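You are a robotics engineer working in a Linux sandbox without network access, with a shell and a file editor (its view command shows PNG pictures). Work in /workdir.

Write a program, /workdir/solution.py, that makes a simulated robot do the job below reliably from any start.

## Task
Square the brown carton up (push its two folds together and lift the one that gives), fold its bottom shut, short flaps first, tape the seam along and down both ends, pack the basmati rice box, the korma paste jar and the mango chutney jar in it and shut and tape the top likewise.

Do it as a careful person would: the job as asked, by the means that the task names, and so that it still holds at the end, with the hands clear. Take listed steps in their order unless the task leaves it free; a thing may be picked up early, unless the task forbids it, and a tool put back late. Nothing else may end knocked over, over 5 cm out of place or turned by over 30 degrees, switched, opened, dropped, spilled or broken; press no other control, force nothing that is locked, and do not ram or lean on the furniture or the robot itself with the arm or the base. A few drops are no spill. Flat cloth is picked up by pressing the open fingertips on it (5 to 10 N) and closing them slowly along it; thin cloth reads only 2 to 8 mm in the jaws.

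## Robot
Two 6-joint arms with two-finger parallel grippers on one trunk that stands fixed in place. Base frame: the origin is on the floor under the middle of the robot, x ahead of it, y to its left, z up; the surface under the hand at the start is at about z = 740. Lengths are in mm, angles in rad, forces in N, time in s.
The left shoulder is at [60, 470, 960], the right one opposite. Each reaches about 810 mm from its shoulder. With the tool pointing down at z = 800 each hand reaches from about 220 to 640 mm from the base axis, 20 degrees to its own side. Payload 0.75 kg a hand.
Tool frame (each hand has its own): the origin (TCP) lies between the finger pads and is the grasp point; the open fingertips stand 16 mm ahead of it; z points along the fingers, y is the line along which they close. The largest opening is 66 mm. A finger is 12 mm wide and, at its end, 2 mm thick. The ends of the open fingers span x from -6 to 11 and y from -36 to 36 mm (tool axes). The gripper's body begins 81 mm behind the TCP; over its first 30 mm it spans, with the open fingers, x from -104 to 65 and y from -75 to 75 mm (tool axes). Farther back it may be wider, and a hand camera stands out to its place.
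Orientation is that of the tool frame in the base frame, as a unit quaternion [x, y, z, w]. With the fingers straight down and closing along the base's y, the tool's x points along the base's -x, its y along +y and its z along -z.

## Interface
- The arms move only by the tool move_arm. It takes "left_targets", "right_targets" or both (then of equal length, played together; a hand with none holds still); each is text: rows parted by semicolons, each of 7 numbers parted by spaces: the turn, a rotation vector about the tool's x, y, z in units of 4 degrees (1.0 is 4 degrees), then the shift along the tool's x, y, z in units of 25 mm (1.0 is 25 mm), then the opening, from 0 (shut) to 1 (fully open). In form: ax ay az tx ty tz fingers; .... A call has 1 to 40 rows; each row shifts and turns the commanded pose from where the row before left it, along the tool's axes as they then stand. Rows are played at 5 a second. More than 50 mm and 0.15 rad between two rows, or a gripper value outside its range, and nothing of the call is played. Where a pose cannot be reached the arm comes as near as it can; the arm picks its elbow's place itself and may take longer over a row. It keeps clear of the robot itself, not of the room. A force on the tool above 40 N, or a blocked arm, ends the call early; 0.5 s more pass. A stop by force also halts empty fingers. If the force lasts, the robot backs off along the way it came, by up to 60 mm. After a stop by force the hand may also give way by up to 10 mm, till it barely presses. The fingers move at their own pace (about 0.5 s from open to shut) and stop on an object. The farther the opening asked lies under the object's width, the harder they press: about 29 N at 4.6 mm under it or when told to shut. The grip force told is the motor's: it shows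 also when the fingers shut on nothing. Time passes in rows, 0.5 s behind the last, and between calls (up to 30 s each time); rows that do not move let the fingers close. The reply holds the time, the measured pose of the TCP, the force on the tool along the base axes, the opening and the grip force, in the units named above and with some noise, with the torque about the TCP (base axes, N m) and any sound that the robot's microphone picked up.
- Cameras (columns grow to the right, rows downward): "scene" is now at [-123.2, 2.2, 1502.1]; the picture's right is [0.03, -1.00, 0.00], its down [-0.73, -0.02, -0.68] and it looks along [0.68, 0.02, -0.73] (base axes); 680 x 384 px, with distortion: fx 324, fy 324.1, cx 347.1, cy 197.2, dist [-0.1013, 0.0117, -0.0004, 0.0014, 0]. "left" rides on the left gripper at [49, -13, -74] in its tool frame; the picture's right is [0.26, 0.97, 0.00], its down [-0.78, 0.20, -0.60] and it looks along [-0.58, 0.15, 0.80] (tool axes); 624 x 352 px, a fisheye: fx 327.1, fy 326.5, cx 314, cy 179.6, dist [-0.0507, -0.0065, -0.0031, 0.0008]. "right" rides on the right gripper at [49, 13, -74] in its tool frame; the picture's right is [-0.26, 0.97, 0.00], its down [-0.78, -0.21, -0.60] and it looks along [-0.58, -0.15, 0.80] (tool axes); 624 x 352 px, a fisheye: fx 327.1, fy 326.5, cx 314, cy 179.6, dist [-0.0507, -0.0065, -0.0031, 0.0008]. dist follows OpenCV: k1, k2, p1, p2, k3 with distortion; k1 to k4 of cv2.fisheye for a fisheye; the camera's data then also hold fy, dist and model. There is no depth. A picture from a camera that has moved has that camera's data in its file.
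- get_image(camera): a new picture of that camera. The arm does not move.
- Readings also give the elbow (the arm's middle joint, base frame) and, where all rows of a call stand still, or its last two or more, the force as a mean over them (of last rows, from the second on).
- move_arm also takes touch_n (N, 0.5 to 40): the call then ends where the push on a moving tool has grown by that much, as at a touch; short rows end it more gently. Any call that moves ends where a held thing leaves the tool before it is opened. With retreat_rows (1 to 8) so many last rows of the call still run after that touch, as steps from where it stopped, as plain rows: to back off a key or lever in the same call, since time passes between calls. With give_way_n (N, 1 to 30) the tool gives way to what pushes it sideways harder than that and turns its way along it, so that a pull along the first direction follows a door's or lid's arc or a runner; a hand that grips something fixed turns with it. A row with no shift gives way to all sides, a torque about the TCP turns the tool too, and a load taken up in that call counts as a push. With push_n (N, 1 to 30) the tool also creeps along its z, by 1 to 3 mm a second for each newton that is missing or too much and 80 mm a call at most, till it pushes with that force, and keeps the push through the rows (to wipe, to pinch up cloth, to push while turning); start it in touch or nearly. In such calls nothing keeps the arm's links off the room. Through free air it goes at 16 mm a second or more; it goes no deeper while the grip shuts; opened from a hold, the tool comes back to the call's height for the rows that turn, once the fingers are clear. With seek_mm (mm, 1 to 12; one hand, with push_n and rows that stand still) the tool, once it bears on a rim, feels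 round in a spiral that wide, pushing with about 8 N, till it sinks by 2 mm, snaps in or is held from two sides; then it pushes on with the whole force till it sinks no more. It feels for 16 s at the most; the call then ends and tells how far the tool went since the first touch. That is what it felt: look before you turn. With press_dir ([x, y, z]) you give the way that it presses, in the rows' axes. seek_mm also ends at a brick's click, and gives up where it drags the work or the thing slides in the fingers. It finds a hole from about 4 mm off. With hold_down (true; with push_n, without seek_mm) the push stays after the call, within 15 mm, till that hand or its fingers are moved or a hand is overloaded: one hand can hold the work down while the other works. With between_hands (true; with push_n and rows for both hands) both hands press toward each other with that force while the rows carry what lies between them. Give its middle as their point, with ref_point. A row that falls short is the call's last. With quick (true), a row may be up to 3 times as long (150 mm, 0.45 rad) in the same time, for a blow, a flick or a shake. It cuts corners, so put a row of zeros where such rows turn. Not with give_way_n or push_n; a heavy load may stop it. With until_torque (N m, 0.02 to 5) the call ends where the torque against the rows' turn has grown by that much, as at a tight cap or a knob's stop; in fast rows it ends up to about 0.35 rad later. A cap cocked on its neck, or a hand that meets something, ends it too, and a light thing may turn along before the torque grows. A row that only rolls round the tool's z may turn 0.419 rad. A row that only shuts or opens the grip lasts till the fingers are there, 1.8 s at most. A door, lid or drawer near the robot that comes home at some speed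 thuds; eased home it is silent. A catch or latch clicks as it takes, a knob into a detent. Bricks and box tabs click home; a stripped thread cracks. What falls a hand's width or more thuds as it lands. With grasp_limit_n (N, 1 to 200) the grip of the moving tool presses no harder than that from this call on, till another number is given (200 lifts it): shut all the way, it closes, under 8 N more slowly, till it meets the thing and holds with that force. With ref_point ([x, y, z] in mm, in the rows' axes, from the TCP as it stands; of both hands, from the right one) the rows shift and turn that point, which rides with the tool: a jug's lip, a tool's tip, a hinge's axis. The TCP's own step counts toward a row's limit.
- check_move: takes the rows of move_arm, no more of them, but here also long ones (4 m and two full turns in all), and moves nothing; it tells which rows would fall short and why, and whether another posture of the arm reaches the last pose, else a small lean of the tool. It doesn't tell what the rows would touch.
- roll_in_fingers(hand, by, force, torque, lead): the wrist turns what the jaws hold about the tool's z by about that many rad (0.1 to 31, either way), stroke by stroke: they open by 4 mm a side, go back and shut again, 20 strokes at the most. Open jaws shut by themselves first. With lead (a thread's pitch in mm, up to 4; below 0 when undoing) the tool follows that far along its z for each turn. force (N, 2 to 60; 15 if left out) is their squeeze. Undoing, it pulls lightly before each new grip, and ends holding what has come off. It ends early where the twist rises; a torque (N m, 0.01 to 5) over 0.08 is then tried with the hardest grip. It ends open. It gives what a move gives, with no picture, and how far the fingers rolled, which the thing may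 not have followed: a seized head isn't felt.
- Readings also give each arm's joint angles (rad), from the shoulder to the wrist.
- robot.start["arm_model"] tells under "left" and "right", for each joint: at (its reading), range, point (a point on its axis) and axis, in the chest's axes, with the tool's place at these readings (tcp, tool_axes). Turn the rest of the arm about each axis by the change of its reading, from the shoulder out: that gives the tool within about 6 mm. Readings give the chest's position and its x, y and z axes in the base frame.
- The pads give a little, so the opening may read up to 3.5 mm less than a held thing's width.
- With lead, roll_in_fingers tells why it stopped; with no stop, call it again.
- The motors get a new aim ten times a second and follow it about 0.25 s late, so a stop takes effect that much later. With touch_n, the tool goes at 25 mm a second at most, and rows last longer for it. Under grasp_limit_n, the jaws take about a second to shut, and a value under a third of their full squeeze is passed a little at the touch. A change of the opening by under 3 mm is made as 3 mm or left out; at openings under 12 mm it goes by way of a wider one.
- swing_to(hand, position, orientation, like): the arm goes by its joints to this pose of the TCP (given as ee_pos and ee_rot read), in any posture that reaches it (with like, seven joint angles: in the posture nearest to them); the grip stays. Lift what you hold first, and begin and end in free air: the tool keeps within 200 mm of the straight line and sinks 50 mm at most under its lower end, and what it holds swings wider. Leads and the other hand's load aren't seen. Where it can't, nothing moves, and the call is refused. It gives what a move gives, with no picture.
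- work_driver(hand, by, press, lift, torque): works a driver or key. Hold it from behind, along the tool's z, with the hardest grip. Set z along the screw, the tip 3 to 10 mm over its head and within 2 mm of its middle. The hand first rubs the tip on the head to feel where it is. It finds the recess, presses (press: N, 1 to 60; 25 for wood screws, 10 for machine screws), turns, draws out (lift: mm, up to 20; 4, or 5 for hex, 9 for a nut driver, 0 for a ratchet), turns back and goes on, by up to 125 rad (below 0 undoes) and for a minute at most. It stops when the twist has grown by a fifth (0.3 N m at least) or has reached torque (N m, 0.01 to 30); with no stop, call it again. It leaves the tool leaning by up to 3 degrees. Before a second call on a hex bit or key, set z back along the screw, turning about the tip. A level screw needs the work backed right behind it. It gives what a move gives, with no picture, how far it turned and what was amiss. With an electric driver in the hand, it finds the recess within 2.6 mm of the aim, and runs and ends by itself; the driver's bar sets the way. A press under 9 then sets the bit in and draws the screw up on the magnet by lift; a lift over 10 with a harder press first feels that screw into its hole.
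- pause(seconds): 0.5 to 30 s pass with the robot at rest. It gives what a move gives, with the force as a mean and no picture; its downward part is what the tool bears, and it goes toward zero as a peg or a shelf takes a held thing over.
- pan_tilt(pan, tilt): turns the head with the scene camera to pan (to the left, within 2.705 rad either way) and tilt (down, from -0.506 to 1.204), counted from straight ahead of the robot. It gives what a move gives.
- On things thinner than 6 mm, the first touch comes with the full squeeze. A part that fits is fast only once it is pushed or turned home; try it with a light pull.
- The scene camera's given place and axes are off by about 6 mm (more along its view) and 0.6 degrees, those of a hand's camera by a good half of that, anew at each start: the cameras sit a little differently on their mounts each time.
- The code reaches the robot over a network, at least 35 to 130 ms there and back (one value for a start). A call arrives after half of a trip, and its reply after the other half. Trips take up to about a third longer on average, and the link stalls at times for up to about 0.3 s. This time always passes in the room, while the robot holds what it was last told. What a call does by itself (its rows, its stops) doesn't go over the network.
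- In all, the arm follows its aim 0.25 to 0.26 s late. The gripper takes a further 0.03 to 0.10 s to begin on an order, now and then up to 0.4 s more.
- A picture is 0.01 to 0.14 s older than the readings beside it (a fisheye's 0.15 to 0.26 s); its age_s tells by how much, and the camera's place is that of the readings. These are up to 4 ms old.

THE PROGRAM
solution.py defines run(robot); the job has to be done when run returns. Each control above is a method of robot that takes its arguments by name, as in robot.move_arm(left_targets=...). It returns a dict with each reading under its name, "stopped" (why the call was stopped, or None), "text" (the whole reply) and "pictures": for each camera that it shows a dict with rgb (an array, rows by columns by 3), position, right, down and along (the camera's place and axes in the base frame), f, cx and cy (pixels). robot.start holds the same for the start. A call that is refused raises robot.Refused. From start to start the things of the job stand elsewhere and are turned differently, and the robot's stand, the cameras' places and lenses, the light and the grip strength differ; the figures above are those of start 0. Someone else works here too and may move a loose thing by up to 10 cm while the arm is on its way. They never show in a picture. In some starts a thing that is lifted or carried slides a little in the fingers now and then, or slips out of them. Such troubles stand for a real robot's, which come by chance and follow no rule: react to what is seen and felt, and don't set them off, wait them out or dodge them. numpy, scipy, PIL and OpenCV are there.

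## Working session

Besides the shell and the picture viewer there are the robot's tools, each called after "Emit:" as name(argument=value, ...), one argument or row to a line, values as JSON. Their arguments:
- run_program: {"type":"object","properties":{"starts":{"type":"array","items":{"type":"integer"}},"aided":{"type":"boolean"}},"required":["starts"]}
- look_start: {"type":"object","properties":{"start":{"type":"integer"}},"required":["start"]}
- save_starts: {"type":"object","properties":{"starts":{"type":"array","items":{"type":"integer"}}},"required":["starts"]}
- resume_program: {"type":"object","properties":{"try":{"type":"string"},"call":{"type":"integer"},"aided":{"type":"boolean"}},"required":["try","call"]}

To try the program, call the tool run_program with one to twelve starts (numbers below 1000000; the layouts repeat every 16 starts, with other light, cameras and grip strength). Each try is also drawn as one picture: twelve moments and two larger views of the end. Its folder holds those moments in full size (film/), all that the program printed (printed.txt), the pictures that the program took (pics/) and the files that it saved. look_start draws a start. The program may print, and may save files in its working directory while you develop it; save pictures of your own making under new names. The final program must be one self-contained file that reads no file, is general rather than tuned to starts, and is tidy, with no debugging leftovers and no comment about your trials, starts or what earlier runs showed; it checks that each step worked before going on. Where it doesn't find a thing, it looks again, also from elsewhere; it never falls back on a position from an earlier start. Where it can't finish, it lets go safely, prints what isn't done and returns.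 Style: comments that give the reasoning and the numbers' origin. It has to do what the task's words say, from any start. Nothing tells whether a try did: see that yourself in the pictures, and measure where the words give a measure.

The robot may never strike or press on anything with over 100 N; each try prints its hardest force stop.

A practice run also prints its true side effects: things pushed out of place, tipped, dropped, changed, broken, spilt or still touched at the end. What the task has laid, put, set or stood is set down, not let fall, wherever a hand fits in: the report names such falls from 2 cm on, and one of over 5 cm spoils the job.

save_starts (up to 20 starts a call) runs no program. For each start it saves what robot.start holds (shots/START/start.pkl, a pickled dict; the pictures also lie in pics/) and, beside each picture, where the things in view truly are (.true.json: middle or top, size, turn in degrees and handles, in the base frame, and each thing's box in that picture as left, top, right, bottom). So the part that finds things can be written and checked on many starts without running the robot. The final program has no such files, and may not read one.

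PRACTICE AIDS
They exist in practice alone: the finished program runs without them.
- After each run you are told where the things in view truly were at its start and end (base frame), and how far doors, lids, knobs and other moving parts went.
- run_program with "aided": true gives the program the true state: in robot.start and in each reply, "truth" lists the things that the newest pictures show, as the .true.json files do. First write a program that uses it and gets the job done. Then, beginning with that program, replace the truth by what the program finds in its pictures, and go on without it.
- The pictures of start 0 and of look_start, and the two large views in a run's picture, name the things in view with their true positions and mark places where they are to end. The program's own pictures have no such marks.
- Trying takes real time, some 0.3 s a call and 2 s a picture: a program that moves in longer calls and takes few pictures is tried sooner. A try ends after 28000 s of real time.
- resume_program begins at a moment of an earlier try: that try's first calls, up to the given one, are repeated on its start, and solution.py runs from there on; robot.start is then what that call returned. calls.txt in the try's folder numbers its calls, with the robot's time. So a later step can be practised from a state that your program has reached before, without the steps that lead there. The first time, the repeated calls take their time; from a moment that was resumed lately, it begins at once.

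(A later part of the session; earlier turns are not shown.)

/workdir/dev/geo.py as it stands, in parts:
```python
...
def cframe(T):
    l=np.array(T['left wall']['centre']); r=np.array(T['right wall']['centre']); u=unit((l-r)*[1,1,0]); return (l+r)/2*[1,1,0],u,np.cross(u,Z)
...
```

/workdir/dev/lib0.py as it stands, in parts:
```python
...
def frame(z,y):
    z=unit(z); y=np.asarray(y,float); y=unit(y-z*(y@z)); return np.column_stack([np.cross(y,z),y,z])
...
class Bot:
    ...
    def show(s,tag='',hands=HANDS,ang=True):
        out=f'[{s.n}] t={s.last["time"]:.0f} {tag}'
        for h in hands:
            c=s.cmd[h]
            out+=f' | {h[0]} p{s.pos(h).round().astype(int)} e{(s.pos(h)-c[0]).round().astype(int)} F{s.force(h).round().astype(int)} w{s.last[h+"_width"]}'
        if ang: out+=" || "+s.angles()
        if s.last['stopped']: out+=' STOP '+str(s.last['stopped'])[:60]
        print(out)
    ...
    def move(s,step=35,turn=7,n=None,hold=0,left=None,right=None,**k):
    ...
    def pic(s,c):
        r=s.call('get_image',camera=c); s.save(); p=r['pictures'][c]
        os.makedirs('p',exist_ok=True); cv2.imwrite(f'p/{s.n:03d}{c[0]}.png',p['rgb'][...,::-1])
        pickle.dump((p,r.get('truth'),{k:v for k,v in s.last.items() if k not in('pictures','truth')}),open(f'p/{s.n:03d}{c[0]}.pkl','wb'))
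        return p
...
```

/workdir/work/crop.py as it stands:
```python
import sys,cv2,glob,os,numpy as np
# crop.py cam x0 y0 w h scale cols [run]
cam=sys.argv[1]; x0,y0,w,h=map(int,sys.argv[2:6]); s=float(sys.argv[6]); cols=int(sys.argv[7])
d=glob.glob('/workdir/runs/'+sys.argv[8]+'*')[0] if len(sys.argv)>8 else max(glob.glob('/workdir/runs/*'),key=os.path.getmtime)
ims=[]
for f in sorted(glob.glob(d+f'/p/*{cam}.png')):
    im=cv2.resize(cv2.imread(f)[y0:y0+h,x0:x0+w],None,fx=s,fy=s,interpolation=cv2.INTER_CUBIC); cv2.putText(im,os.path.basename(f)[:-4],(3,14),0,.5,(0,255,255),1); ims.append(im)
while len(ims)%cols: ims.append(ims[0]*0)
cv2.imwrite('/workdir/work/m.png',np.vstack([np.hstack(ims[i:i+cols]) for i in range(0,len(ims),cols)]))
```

```bash
cd /workdir; ./last 3 0.9;  python3 work/crop.py s 230 60 330 290 1.2 3
```

```text
runs/031_start10/
left [-51.4  19.   79.  -16.7  62.7 -47.5] (array([ -65.8,    9.4,   88.7,  -12.2,   54. , -155.2]), array([ 104.2,  371.4, 1246.2])) (array([ -54.8,   21.3,   89.8,  -21.6,   44.7, -136.7]), array([ 155. ,  335.5, 1217.8]))
right [  46.3   12.2   89.    19.8   62.1 -141.7] (array([ 39. ,  32.2,  53.7,  24.9,  77.2, 122.9]), array([ 223.6, -337.6, 1182. ])) (array([ 45.8,  20.1,  91.6,  28.7,  51. , 116.8]), array([ 171.2, -355.7, 1221. ]))
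[110] t=155  | l p[233   1 999] e[0 0 8] F[ 1 -2  4] w0.0 | r p[444 -52 990] e[-5 -2  0] F[5 5 4] w0.0 || bbf=-2 fbf=-1 ftf=1 lbf=63 ltf=-1 lw=87 rbf=69 rtf=1 rw=87
[112] t=157 0 | l p[250   5 995] e[-7  2  5] F[-7  9 -2] w0.0 | r p[426 -57 979] e[  2  -5 -12] F[16 11  3] w0.0 || bbf=3 fbf=3 ftf=1 lbf=63 ltf=-1 lw=88 rbf=69 rtf=1 rw=88
[113] t=158 10 | l p[259   5 995] e[-10   2   4] F[-8 11 -2] w0.0 | r p[420 -60 980] e[  6  -8 -11] F[16  9  2] w0.0 || bbf=5 fbf=6 ftf=1 lbf=63 ltf=-1 lw=90 rbf=69 rtf=1 rw=90
[114] t=159 20 | l p[260   1 995] e[-19  -3   6] F[-11  12   1] w0.0 | r p[418 -67 981] e[ 15 -14  -8] F[18  8  3] w0.0 || bbf=5 fbf=7 ftf=1 lbf=63 ltf=-1 lw=90 rbf=69 rtf=1 rw=90
[116] t=160 30 | l p[262  -2 995] e[-27  -7   9] F[-15  13   6] w0.0 | r p[418 -75 981] e[ 25 -21  -5] F[18  5  4] w0.0 || bbf=5 fbf=7 ftf=1 lbf=63 ltf=-1 lw=90 rbf=69 rtf=1 rw=90
[117] t=161 40 | l p[264  -4 995] e[-34 -10  14] F[-16  16   9] w0.0 | r p[419 -81 981] e[ 34 -26   0] F[23  5  8] w0.0 || bbf=6 fbf=7 ftf=1 lbf=64 ltf=-1 lw=90 rbf=69 rtf=1 rw=90
[119] t=162 50 | l p[266  -6 995] e[-40 -12  21] F[-19  16  14] w0.0 | r p[418 -87 981] e[ 42 -32   7] F[26  4 12] w0.0 || bbf=6 fbf=7 ftf=2 lbf=64 ltf=-1 lw=90 rbf=69 rtf=1 rw=90
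[120] t=163 60 | l p[269  -8 995] e[-44 -14  29] F[-22  19  21] w0.0 | r p[419 -92 981] e[ 50 -36  15] F[26  3 15] w0.0 || bbf=6 fbf=7 ftf=2 lbf=64 ltf=-1 lw=90 rbf=69 rtf=1 rw=90
[122] t=164 75 | l p[271  -9 995] e[0 0 0] F[-2  3 -1] w0.0 | r p[422 -97 981] e[0 0 0] F[-8 -7 -2] w0.0 || bbf=5 btf=1 fbf=5 lbf=63 ltf=-1 lw=90 rbf=69 rtf=1 rw=90 STOP stopped in row 2 (left hand): the force on the tool passed i
[123] t=167 90 | l p[278 -12 994] e[0 0 0] F[-4  6 -1] w0.0 | r p[432 -97 981] e[0 0 0] F[4 2 0] w0.0 || bbf=4 btf=6 fbf=6 ftf=-2 lbf=63 ltf=-1 lw=90 rbf=69 rtf=1 rw=90 STOP stopped in row 10 (left hand): the force on the tool passed 
[124] t=169 100 | l p[282 -15 994] e[0 0 0] F[-4  5 -2] w0.0 | r p[ 437 -101  980] e[0 0 0] F[2 1 1] w0.0 || bbf=4 btf=2 fbf=6 ftf=-2 lbf=63 ltf=-1 lw=90 rbf=69 rtf=1 rw=90 STOP stopped in row 10 (left hand): the force on the tool passed 
```

View /workdir/work/m.png

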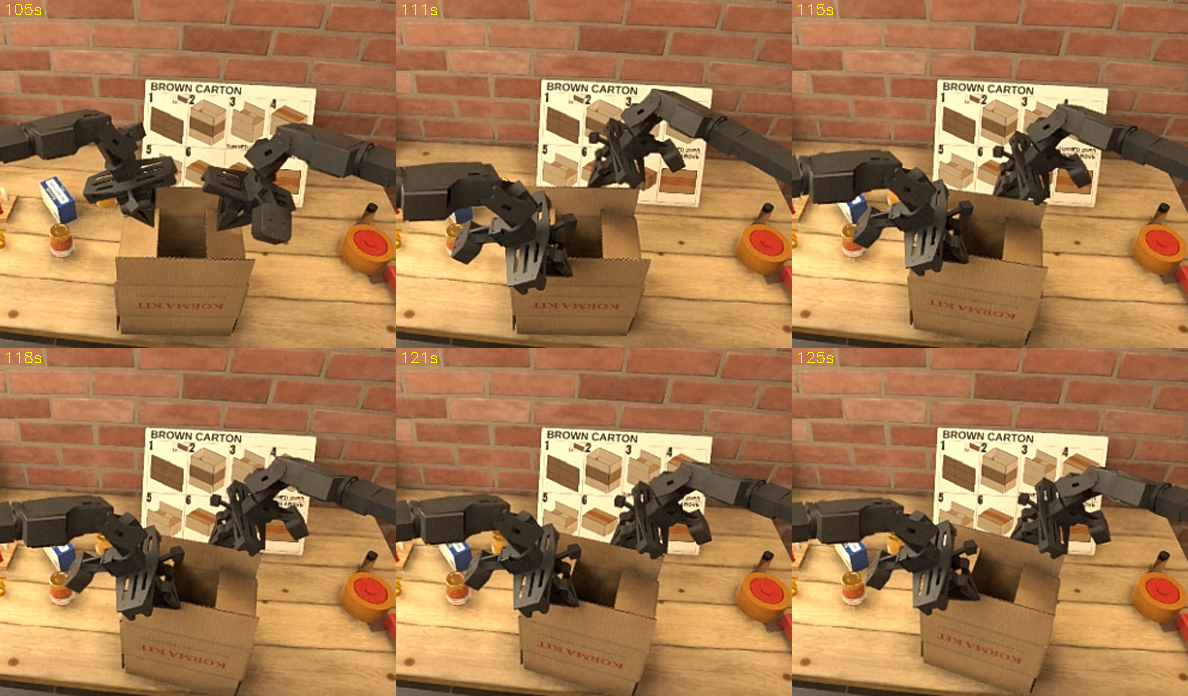

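```bash
cd /workdir; cat > dev/e.py <<'E'
def run(robot):
    b=Bot(robot); T=b.T; b.pic('scene')
    for h,o2,goal in (('left','right',24),('right','left',12)):
        c,u,w=cframe(T); s=1 if h=='left' else -1
        b.move(**{o2:(c-s*u*190+Z*1030,)})
        R=frame(-Z,u*np.sign(u@b.cmd[h][1][:,1]))
        P=lambda op,d: (c+s*u*(113.5+(7 if op>60 else 2)-op/2)+Z*(912+16-d),R,op/66)
        b.move(**{h:P(66,-55)},hold=1); b.show(hands=[h])
        for op,d in ((66,0),(66,20),(66,35),(50,45),(35,48),(goal,48)):
            b.move(**{h:P(op,d)},step=8,hold=2); b.show((op,d),[h])
        b.pic('scene')
        b.move(**{h:P(66,40)},step=8,hold=2); b.move(**{h:P(66,-60)},step=15,hold=2); b.show('free',[h]); b.pic('scene')
E
./mk dev/e.py 029 104
```

```text
(no output)
```

Emit:
resume_program(
  try="029_start10",
  call=104,
  aided=true,
)

```text
start 10: the program ran to its end; ended at 173 s after 25 calls; force stops 0; side effects: none; picture: runs/032_start10/film.png
truly, at the start (base frame, mm): brown carton middle [445.0, -55.0, 742.0], turned -90.0 degrees; basmati rice box middle [572.0, 280.0, 773.0], turned 40.0 degrees; brown carton inside top [400.0, -55.0, 818.0], turned -90.0 degrees; korma paste jar middle [610.0, 165.0, 773.0], turned 123.0 degrees; mango chutney jar middle [447.0, 241.0, 773.0], turned -113.0 degrees; brown carton left bottom flap middle [360.0, -20.0, 748.0], turned to 0.0 degrees (shut 90.0, open 0.0); brown carton front bottom flap middle [356.0, -55.0, 742.0], turned to 0.0 degrees (shut 90.0, open 0.0); lid middle [447.0, 241.0, 802.0], turned -113.0 degrees; brown carton left wall middle [445.0, -20.0, 748.0], turned to 2.0 degrees (shut 90.0, open 0.0); brown carton back bottom flap middle [356.0, -205.0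, 751.0], turned to 0.0 degrees (shut 90.0, open 0.0); brown carton back wall middle [445.0, -205.0, 751.0], turned to 178.0 degrees (shut 90.0, open 0.0); brown carton left top flap middle [530.0, -20.0, 748.0], turned to 0.0 degrees (shut 90.0, open 0.0); brown carton front top flap middle [534.0, -55.0, 742.0], turned to 0.0 degrees (shut 90.0, open 0.0); gold star middle [445.0, 395.0, 777.0], turned -90.0 degrees; brown carton back top flap middle [534.0, -205.0, 751.0], turned to 0.0 degrees (shut 90.0, open 0.0); wooden bead middle [380.0, 456.0, 752.0], turned 90.0 degrees
truly, at the end (base frame, mm): brown carton middle [252.0, -36.0, 866.0], turned -83.0 degrees; basmati rice box middle [572.0, 280.0, 773.0], turned 40.0 degrees; brown carton inside top [328.0, -28.0, 911.0], turned -83.0 degrees; korma paste jar middle [610.0, 165.0, 773.0], turned 123.0 degrees; mango chutney jar middle [447.0, 241.0, 773.0], turned -113.0 degrees; brown carton right bottom flap middle [338.0, -104.0, 913.0], turned to 90.6 degrees (shut 90.0, open 0.0); brown carton back bottom flap middle [405.0, -25.0, 955.0], turned to -0.6 degrees (shut 90.0, open 0.0); brown carton right wall middle [341.0, -142.0, 866.0], turned to 87.4 degrees (shut 90.0, open 0.0); brown carton front bottom flap middle [252.0, -36.0, 955.0], turned to 0.5 degrees (shut 90.0, open 0.0); brown carton back wall middle [405.0, -25.0, 866.0], turned to 92.6 degrees (shut 90.0, open 0.0); brown carton left bottom flap middle [318.0, 42.0, 918.0], turned to 83.5 degrees (shut 90.0, open 0.0); brown carton left wall middle [316.0, 80.0, 866.0], turned to 87.4 degrees (shut 90.0, open 0.0); brown carton right top flap middle [341.0, -141.0, 782.0], turned to 0.9 degrees (shut 90.0, open 0.0); brown carton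 back top flap middle [405.0, -25.0, 778.0], turned to 0.5 degrees (shut 90.0, open 0.0); brown carton front top flap middle [253.0, -36.0, 778.0], turned to 1.2 degrees (shut 90.0, open 0.0); brown carton left top flap middle [316.0, 81.0, 782.0], turned to -1.1 degrees (shut 90.0, open 0.0)
truly, parts that move: brown carton left bottom flap turns from 90 (shut) to 0 (open) degrees: 0 at the start, 0 to 154.3 on the way, 83.5 at the end; brown carton front bottom flap turns from 90 (shut) to 0 (open) degrees: 0 at the start, -1.5 to 0.7 on the way, 0.5 at the end; brown carton left wall turns from 90 (shut) to 0 (open) degrees: 2 at the start, 2 to 91.4 on the way, 87.4 at the end; brown carton back bottom flap turns from 90 (shut) to 0 (open) degrees: 0 at the start, -1.7 to 0 on the way, -0.6 at the end; brown carton back wall turns from 90 (shut) to 0 (open) degrees: 178 at the start, 88.6 to 178 on the way, 92.6 at the end; brown carton left top flap turns from 90 (shut) to 0 (open) degrees: 0 at the start, -1.4 to 0 on the way, -1.1 at the end; brown carton front top flap turns from 90 (shut) to 0 (open) degrees: 0 at the start, 0 to 1.3 on the way, 1.2 at the end; brown carton back top flap turns from 90 (shut) to 0 (open) degrees: 0 at the start, -0.4 to 0.5 on the way, 0.5 at the end
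```

```bash
cd /workdir; ./last 3 0.9;  python3 work/crop.py s 230 60 330 290 1.0 5
```

```text
runs/032_start10/
[107] t=143  | l p[335  66 988] e[0 3 5] F[-6 11 -4] w65.9 || bbf=-2 fbf=-1 ftf=1 lbf=63 ltf=-1 lw=87 rbf=69 rtf=1 rw=87
[108] t=145 (66, 0) | l p[335  62 938] e[ 1 -1 10] F[ 2 -1  6] w65.9 || bbf=-2 fbf=-2 ftf=1 lbf=84 ltf=-1 lw=87 rbf=69 rtf=1 rw=87
[109] t=147 (66, 20) | l p[334  63 918] e[ 0  1 10] F[ 1 -1  6] w65.9 || bbf=-2 fbf=-2 ftf=1 lbf=102 ltf=-1 lw=87 rbf=69 rtf=1 rw=87
[110] t=148 (66, 35) | l p[334  64 904] e[-1  1 11] F[1 0 6] w65.9 || bbf=-2 fbf=-2 ftf=1 lbf=115 ltf=-1 lw=87 rbf=69 rtf=1 rw=87
[111] t=149 (50, 45) | l p[334  65 894] e[-1 -1 11] F[ 1 -2  7] w50.0 || bbf=-2 fbf=-1 ftf=1 lbf=128 ltf=-1 lw=87 rbf=69 rw=87
[112] t=151 (35, 48) | l p[332  69 889] e[-2 -4  9] F[  7 -11   8] w33.8 || bbf=-1 fbf=-1 ftf=1 lbf=143 ltf=-1 lw=87 rbf=69 rw=87
[113] t=152 (24, 48) | l p[332  75 889] e[0 0 0] F[  6 -10   8] w23.0 || bbf=-1 fbf=-1 ftf=1 lbf=154 ltf=-1 lw=87 rbf=69 rw=87 STOP stopped in row 3 (left hand): the held thing left the tool; 
[116] t=156 free | l p[335  64 977] e[  0   1 -11] F[ 2 -2 -5] w65.9 || bbf=-1 fbf=-1 ftf=1 lbf=100 ltf=-1 lw=87 rbf=69 rtf=1 rw=87
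[119] t=159  | r p[ 335 -112  978] e[-5 -2 -5] F[-7 -9 -4] w65.9 || bbf=-1 fbf=-1 ftf=1 lbf=100 ltf=-1 lw=87 rbf=69 rtf=1 rw=87
[120] t=161 (66, 0) | r p[ 338 -110  932] e[-2  0  4] F[1 2 6] w65.9 || bbf=-1 fbf=-1 ftf=1 lbf=84 ltf=-1 lw=87 rbf=90 rtf=1 rw=87
[121] t=163 (66, 20) | r p[ 339 -111  912] e[-1 -1  4] F[1 2 6] w65.9 || bbf=-1 fbf=-1 ftf=1 lbf=84 ltf=-1 lw=87 rbf=110 rtf=1 rw=87
[122] t=164 (66, 35) | r p[ 340 -110  897] e[0 0 4] F[1 2 6] w65.9 || bbf=-1 fbf=-1 ftf=1 lbf=84 ltf=-1 lw=87 rbf=122 rtf=1 rw=87
[123] t=166 (50, 45) | r p[ 340 -111  891] e[0 2 8] F[ 4  6 14] w50.0 || bbf=-1 fbf=-1 lbf=84 ltf=-1 lw=87 rbf=132 rtf=1 rw=87
[124] t=167 (35, 48) | r p[ 340 -114  891] e[0 0 0] F[ 6  9 17] w34.2 || bbf=-1 ftf=1 lbf=84 ltf=-1 lw=91 rbf=142 rtf=1 rw=91 STOP stopped in row 4 (right hand): the held thing left the tool;
[125] t=169 (12, 48) | r p[ 340 -123  892] e[0 0 0] F[5 6 5] w11.5 || bbf=-1 fbf=1 ftf=1 lbf=83 ltf=-1 lw=88 rbf=168 rtf=1 rw=88 STOP stopped in row 4 (right hand): the held thing left the tool;
[128] t=173 free | r p[ 339 -112  976] e[ -1  -2 -12] F[ 0  1 -6] w65.5 || bbf=-1 ftf=1 lbf=84 ltf=-1 lw=87 rbf=91 rtf=1 rw=87
```

View /workdir/work/m.png

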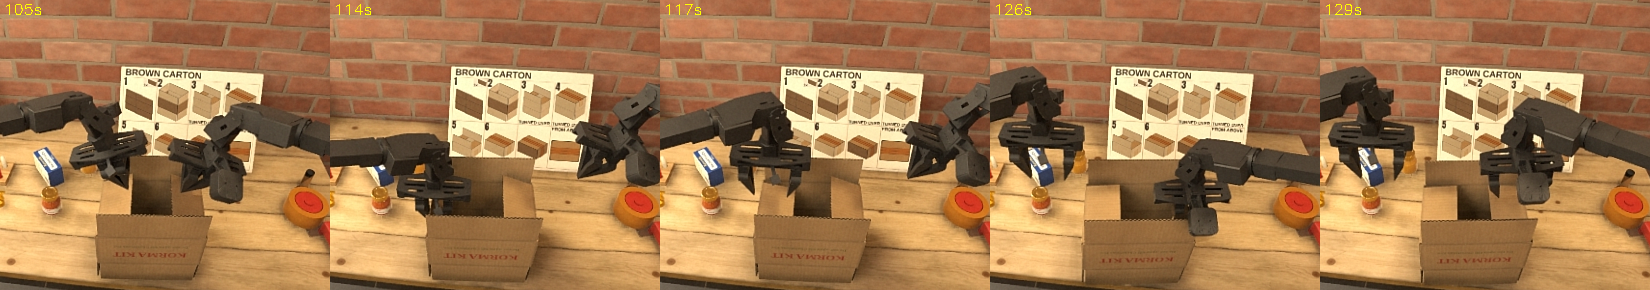

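```bash
cd /workdir; ls; ls dev; cat dev/lib0.py; cat dev/geo.py; cat mk last
```

```text
__pycache__
dev
last
mk
pics
runs
shots
solution.py
start0
work
e.py
geo.py
lib.py
lib0.py
import numpy as np, os, json, pickle, cv2, re
from scipy.spatial.transform import Rotation as Rot
np.set_printoptions(precision=1, suppress=True, linewidth=200)
def V(*a): return np.array(a, float)
def unit(v): v=np.asarray(v,float); return v/np.linalg.norm(v)
def rot(axis,deg): return Rot.from_rotvec(unit(axis)*np.radians(deg)).as_matrix()
def frame(z,y):
    z=unit(z); y=np.asarray(y,float); y=unit(y-z*(y@z)); return np.column_stack([np.cross(y,z),y,z])
X,Y,Z=np.eye(3)
DOWN=frame([0,0,-1],[0,1,0])
HANDS=('left','right')
class Bot:
    def __init__(s,robot):
        s.r=robot; s.last=robot.start; s.n=0; s.mem={}
        if RESUME: s.__dict__.update(pickle.load(open(f'/workdir/runs/{RESUME[0]}/state/{RESUME[1]}.pkl','rb')))
        else: s.cmd={h:[s.pos(h),s.ori(h),min(1,s.last[h+'_width']/66)] for h in HANDS}
        s.T={}; s.upd(robot.start)
    def upd(s,r):
        for t in r.get('truth',[]): s.T[t['name'].replace('brown carton ','')]=t
        s.fresh=[t['name'].replace('brown carton ','') for t in r.get('truth',[])]
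    def pos(s,h): return np.array(s.last[h+'_ee_pos'])
    def ori(s,h): return Rot.from_quat(s.last[h+'_ee_rot']).as_matrix()
    def force(s,h): return np.array(s.last.get(h+"_mean force",s.last[h+"_contact_force"]))
    def call(s,name,**k):
        r=getattr(s.r,name)(**k); s.n+=1; s.upd(r)
        if 'left_ee_pos' in r: s.last=r
        for l in r['text'].split('\n'):
            if not l.startswith(('time','left_','right_','chest','head pan','taken','stops so far','stopped in','left joints allow','right joints allow')): print('    >>',l[:300])
        return r
    def save(s):
        os.makedirs('state',exist_ok=True)
        pickle.dump({'cmd':s.cmd,'n':s.n,'mem':s.mem,'last':{k:v for k,v in s.last.items() if k!='pictures'}},open(f'state/{s.n}.pkl','wb'))
    def angles(s):
        return " ".join("".join(w[0] for w in k.split())+f"={s.T[k]["now"]:.0f}" for k in sorted(s.fresh) if "now" in s.T[k] and abs(s.T[k]["now"])>0.5 and k!="back wall")
    def show(s,tag='',hands=HANDS,ang=True):
        out=f'[{s.n}] t={s.last["time"]:.0f} {tag}'
        for h in hands:
            c=s.cmd[h]
            out+=f' | {h[0]} p{s.pos(h).round().astype(int)} e{(s.pos(h)-c[0]).round().astype(int)} F{s.force(h).round().astype(int)} w{s.last[h+"_width"]}'
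        if ang: out+=" || "+s.angles()
        if s.last['stopped']: out+=' STOP '+str(s.last['stopped'])[:60]
        print(out)
    def rows(s,h,poses):
        p,R,g=s.cmd[h]; out=[]
        for q,Q,gg in poses:
            a=np.degrees(Rot.from_matrix(R.T@Q).as_rotvec())/4; t=R.T@(q-p)/25
            out.append(' '.join(f'{x:.4f}' for x in(*a,*t,gg))); p,R=q,Q
        return ';'.join(out)
    def play(s,plans,check=True,**k):
        n=len(next(iter(plans.values())))
        for h,p in plans.items():
            bad=limits(h,[s.cmd[h]]+p,s.last[h+'_joint angles'][5]<0)
            if bad and check: raise RuntimeError(f'{h} path: {bad}')
        for i in range(0,n,40):
            r=s.call('move_arm',**{h+'_targets':s.rows(h,p[i:i+40]) for h,p in plans.items()},**k)
            st=r['stopped']
            if 'out of reach' in r['text'] or 'clear of' in r['text']:
                for h in plans: s.cmd[h]=[s.pos(h),s.ori(h),s.cmd[h][2]]
                s.save(); raise RuntimeError('fell short')
            for h,p in plans.items():
                p=[s.cmd[h]]+p[i:i+40]
                if not st: s.cmd[h]=list(p[-1]); continue
                m=re.search(r'row (\d+)',st); j=min(int(m.group(1)),len(p)-1) if m else len(p)-1
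                if 'measured one' in st: s.cmd[h]=[s.pos(h),s.ori(h),p[j][2]]
                else:
                    d=p[j][0]-p[j-1][0]; d=d/max(1e-9,np.linalg.norm(d))
                    s.cmd[h]=[p[j][0]+d*((s.pos(h)-p[j][0])@d),p[j][1],p[j][2]]
            if st: break
            s.save()
        s.save(); return r
    def move(s,step=35,turn=7,n=None,hold=0,left=None,right=None,**k):
        goals={h:g for h,g in(('left',left),('right',right)) if g is not None}; N=1
        for h,g in goals.items():
            g=[c if x is None else x for x,c in zip(list(g)+[None]*3,s.cmd[h])]; g[0]=np.asarray(g[0],float); goals[h]=g
            N=max(N,np.linalg.norm(g[0]-s.cmd[h][0])/step,np.degrees(Rot.from_matrix(s.cmd[h][1].T@g[1]).magnitude())/turn)
        N=n or int(np.ceil(N)); plans={}
        for h,g in goals.items():
            p,R,_=s.cmd[h]; w=Rot.from_matrix(R.T@g[1]).as_rotvec()
            plans[h]=[(p+(g[0]-p)*t,R@Rot.from_rotvec(w*t).as_matrix(),g[2]) for t in np.r_[np.arange(1,N+1)/N,np.ones(hold)]]
        return s.play(plans,**k)
    def pic(s,c):
        r=s.call('get_image',camera=c); s.save(); p=r['pictures'][c]
        os.makedirs('p',exist_ok=True); cv2.imwrite(f'p/{s.n:03d}{c[0]}.png',p['rgb'][...,::-1])
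        pickle.dump((p,r.get('truth'),{k:v for k,v in s.last.items() if k not in('pictures','truth')}),open(f'p/{s.n:03d}{c[0]}.pkl','wb'))
        return p
    def head(s,pan,tilt): s.call('pan_tilt',pan=pan,tilt=tilt); s.save()
def tcp(tip,R): return tip-16*R[:,2]
def touch(b,h,d,n=7,step=4):
    r=b.move(**{h:(b.cmd[h][0]+np.asarray(d,float),)},step=step,touch_n=n); return bool(r['stopped'])
def rel(b,h,d,**k): return b.move(**{h:(b.cmd[h][0]+np.asarray(d,float),)},**k)
def sync(b,h,p=None,R=None):
    p=b.pos(h) if p is None else p; R=b.ori(h) if R is None else R
    b.call('swing_to',hand=h,position=[float(x) for x in p],orientation=[float(x) for x in Rot.from_matrix(R).as_quat()],like=list(b.last[h+'_joint angles']))
    b.cmd[h][:2]=[np.array(p,float),R]; b.save()
def brief(b,*names):
    for n in names:
        t=b.T.get(n if n!='carton' else 'brown carton')
        if t: print('     ',n,'' if (n if n!='carton' else 'brown carton') in b.fresh else '(old)',{k:v for k,v in t.items() if k in('centre','top','yaw','tilt','axis','pivot','now','handles')})
class Cam:
    def __init__(s,p):
        s.p=np.array(p['position'],float); R=np.column_stack([p['right'],p['down'],p['along']]); u,_,vt=np.linalg.svd(R); s.R=u@vt
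        s.f=V(p['f'],p['fy']); s.c=V(p['cx'],p['cy']); s.k=np.array(p['dist']); s.fish=p['model']=='fisheye'; s.rgb=p.get('rgb')
    def proj(s,P):
        q=(np.asarray(P,float)-s.p)@s.R; x,y,z=q[...,0],q[...,1],q[...,2]; k=s.k
        if s.fish:
            r=np.hypot(x,y)+1e-9; t=np.arctan2(r,z); d=t*(1+k[0]*t**2+k[1]*t**4+k[2]*t**6+k[3]*t**8)/r; u,v=x*d,y*d
        else:
            x,y=x/z,y/z; r=x*x+y*y; d=1+k[0]*r+k[1]*r*r+k[4]*r**3
            u=x*d+2*k[2]*x*y+k[3]*(r+2*x*x); v=y*d+k[2]*(r+2*y*y)+2*k[3]*x*y
        return np.stack([u,v],-1)*s.f+s.c
    def ray(s,uv):
        uv=np.asarray(uv,float); K=np.array([[s.f[0],0,s.c[0]],[0,s.f[1],s.c[1]],[0,0,1]]); a=uv.reshape(-1,1,2)
        n=(cv2.fisheye.undistortPoints(a,K,s.k) if s.fish else cv2.undistortPoints(a,K,s.k)).reshape(uv.shape)
        d=np.concatenate([n,np.ones(n.shape[:-1]+(1,))],-1)@s.R.T; return d/np.linalg.norm(d,axis=-1,keepdims=True)
    def at(s,uv,z):
        d=s.ray(uv); return s.p+d*((z-s.p[2])/d[...,2:])
UP,FORE,HAND=305.9,300.0,199.7
def ik(h,p,R,flip=False):
    """returns waist, shoulder, elbow, roll, pitch, twist (deg) + elbow pos; None if out of reach"""
    S=V(60,470 if h=='left' else -470,960); W=p-HAND*R[:,2]; d=W-S; r=np.hypot(*d[:2]); L=np.linalg.norm(d)
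    if L>UP+FORE-3: return None
    az=np.arctan2(d[1],d[0]); e=V(np.cos(az),np.sin(az),0); side=np.cross(Z,e)
    a=np.arctan2(d[2],r)+np.arccos((UP**2+L*L-FORE**2)/(2*UP*L)); E=S+UP*(e*np.cos(a)+Z*np.sin(a)); f=(W-E)/FORE
    sh=np.pi/2-a-np.arctan2(60,300); el=np.pi/2-np.arctan2(f[2],f@e)-sh
    up=np.cross(f,side); z=R[:,2]; pitch=np.arccos(np.clip(f@z,-1,1)); roll=np.arctan2(z@side,-(z@up))
    if flip: pitch=-pitch; roll=roll-np.pi*np.sign(roll)
    ax=side*np.cos(roll)+up*np.sin(roll); tw=np.arctan2(np.cross(ax,R[:,1])@z,ax@R[:,1])
    return np.degrees([az,sh,el,roll,pitch,tw]),E

LO=V(-170,-102,4,-172,-103,-172); HI=V(170,68,176,172,124,172)
def limits(h,poses,flip=False):
    prev=None
    for i,(p,R,*_) in enumerate(poses):
        q=ik(h,p,R,flip)
        if q is None: return f'row {i} too far {p}'
        q=q[0]
        if prev is not None: q=prev+(q-prev+180)%360-180
        if i and ((q<LO)|(q>HI)).any(): return f'row {i} joints {q}'
        if prev is not None and np.abs(q-prev).max()>45: return f'row {i} jump {prev} {q}'
        prev=q
def gunR(phi,s=Y,n=-Z):
    gx=np.cos(np.radians(phi))*n+np.sin(np.radians(phi))*s; gy=np.sin(np.radians(phi))*n-np.cos(np.radians(phi))*s
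    return np.column_stack([-gx,gy,np.cross(-gx,gy)])
def readings(h,q):
    q=np.radians(q); s=-1 if h=='left' else 1
    return [float(x) for x in (s*q[0],q[1],0,q[2],s*q[3],q[4],s*q[5])]
def swing(b,h,p,R,flip):
    q=ik(h,np.asarray(p,float),R,flip)[0]
    b.call('swing_to',hand=h,position=[float(x) for x in p],orientation=[float(x) for x in Rot.from_matrix(R).as_quat()],like=readings(h,q))
    b.cmd[h][:2]=[np.array(p,float),R]; b.save()
def fk(h,q):
    az,sh,el,roll,pitch,tw=np.radians(q); S=V(60,470 if h=='left' else -470,960)
    e=V(np.cos(az),np.sin(az),0); side=np.cross(Z,e); a=np.pi/2-sh-np.arctan2(60,300); c=np.pi/2-el-sh
    E=S+UP*(e*np.cos(a)+Z*np.sin(a)); f=e*np.cos(c)+Z*np.sin(c); W=E+FORE*f; up=np.cross(f,side)
    z=f*np.cos(pitch)+(side*np.sin(roll)-up*np.cos(roll))*np.sin(pitch); ax=side*np.cos(roll)+up*np.sin(roll)
    y=ax*np.cos(tw)+np.cross(z,ax)*np.sin(tw)
    return W+HAND*z,np.column_stack([np.cross(y,z),y,z])
def qnow(b,h):
    j=np.degrees(b.last[h+'_joint angles']); s=-1 if h=='left' else 1
    m=V(s*j[0],j[1],j[3],s*j[4],j[5],s*j[6]); q=ik(h,*b.cmd[h][:2],m[4]<0)[0]
    return m+(q-m+180)%360-180
def jposes(h,qs,g,step=35,turn=7):
    out=[]
    for q0,q1 in zip(qs,qs[1:]):
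        n=2
        while True:
            P=[fk(h,q0+(q1-q0)*t) for t in np.linspace(0,1,n+1)]
            if all(np.linalg.norm(a[0]-c[0])<step and np.degrees(Rot.from_matrix(a[1].T@c[1]).magnitude())<turn for a,c in zip(P,P[1:])) and np.abs(q1-q0).max()/n<12: break
            n+=max(1,n//5)
        out+=[(p,R,g) for p,R in P[1:]]
    return out
def jmove(b,h,*qs,pts=(V(0,0,16),),hold=0,floor=800):
    P=jposes(h,[qnow(b,h)]+[np.array(q,float) for q in qs],b.cmd[h][2]); low=min((p+R@x)[2] for p,R,_ in P for x in pts)
    if low<floor: raise RuntimeError(f'jmove too low {low}')
    return b.play({h:P+P[-1:]*hold},check=False)
def best(h,p,R,b):
    """R or R turned half round, whichever is nearer in twist"""
    q=qnow(b,h); return min((R,R@rot(Z,180)),key=lambda Q:abs(ik(h,p,Q)[0][5]-q[5]))
def goto(b,h,p,R,flip=False,**k):
    return jmove(b,h,ik(h,np.asarray(p,float),R,flip)[0],**k)
def cframe(T):
    l=np.array(T['left wall']['centre']); r=np.array(T['right wall']['centre']); u=unit((l-r)*[1,1,0]); return (l+r)/2*[1,1,0],u,np.cross(u,Z)
def sd(a): return np.sin(np.radians(a))
def cd(a): return np.cos(np.radians(a))
#!/bin/bash
# mk exp.py [run call]
cd /workdir
if [ -n "$2" ]; then r=$(basename $(ls -d runs/$2* | head -1)); echo "RESUME=('$r',$3)" > solution.py; else echo "RESUME=None" > solution.py; fi
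cat ${LIB:-dev/lib0.py dev/geo.py} $1 >> solution.py
cat >> solution.py <<'EOT'
_run=run
def run(robot):
    import sys,traceback
    old=sys.stdout; sys.stdout=open('log.txt','w',buffering=1)
    try: _run(robot)
    except Exception: traceback.print_exc(file=sys.stdout)
    sys.stdout=old
EOT
python3 -m py_compile solution.py
#!/bin/bash
# last [cols scale]: log of the newest run, and a sheet of its pictures
cd /workdir; d=$(ls -dt runs/*/ | head -1); echo $d; cat $d/log.txt
rm -f work/m.png; ls $d/p/*.png >/dev/null 2>&1 && python3 work/mont.py work/m.png ${1:-3} ${2:-1} $d/p/*.png
```

```bash
cd /workdir; cat dev/e.py; ls runs 2>/dev/null | tail -5; ls -d */ 
```

```text
def run(robot):
    b=Bot(robot); T=b.T; b.pic('scene')
    for h,o2,goal in (('left','right',24),('right','left',12)):
        c,u,w=cframe(T); s=1 if h=='left' else -1
        b.move(**{o2:(c-s*u*190+Z*1030,)})
        R=frame(-Z,u*np.sign(u@b.cmd[h][1][:,1]))
        P=lambda op,d: (c+s*u*(113.5+(7 if op>60 else 2)-op/2)+Z*(912+16-d),R,op/66)
        b.move(**{h:P(66,-55)},hold=1); b.show(hands=[h])
        for op,d in ((66,0),(66,20),(66,35),(50,45),(35,48),(goal,48)):
            b.move(**{h:P(op,d)},step=8,hold=2); b.show((op,d),[h])
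        b.pic('scene')
        b.move(**{h:P(66,40)},step=8,hold=2); b.move(**{h:P(66,-60)},step=15,hold=2); b.show('free',[h]); b.pic('scene')
028_start10
029_start10
030_start10
031_start10
032_start10
__pycache__/
dev/
pics/
runs/
shots/
start0/
work/
```

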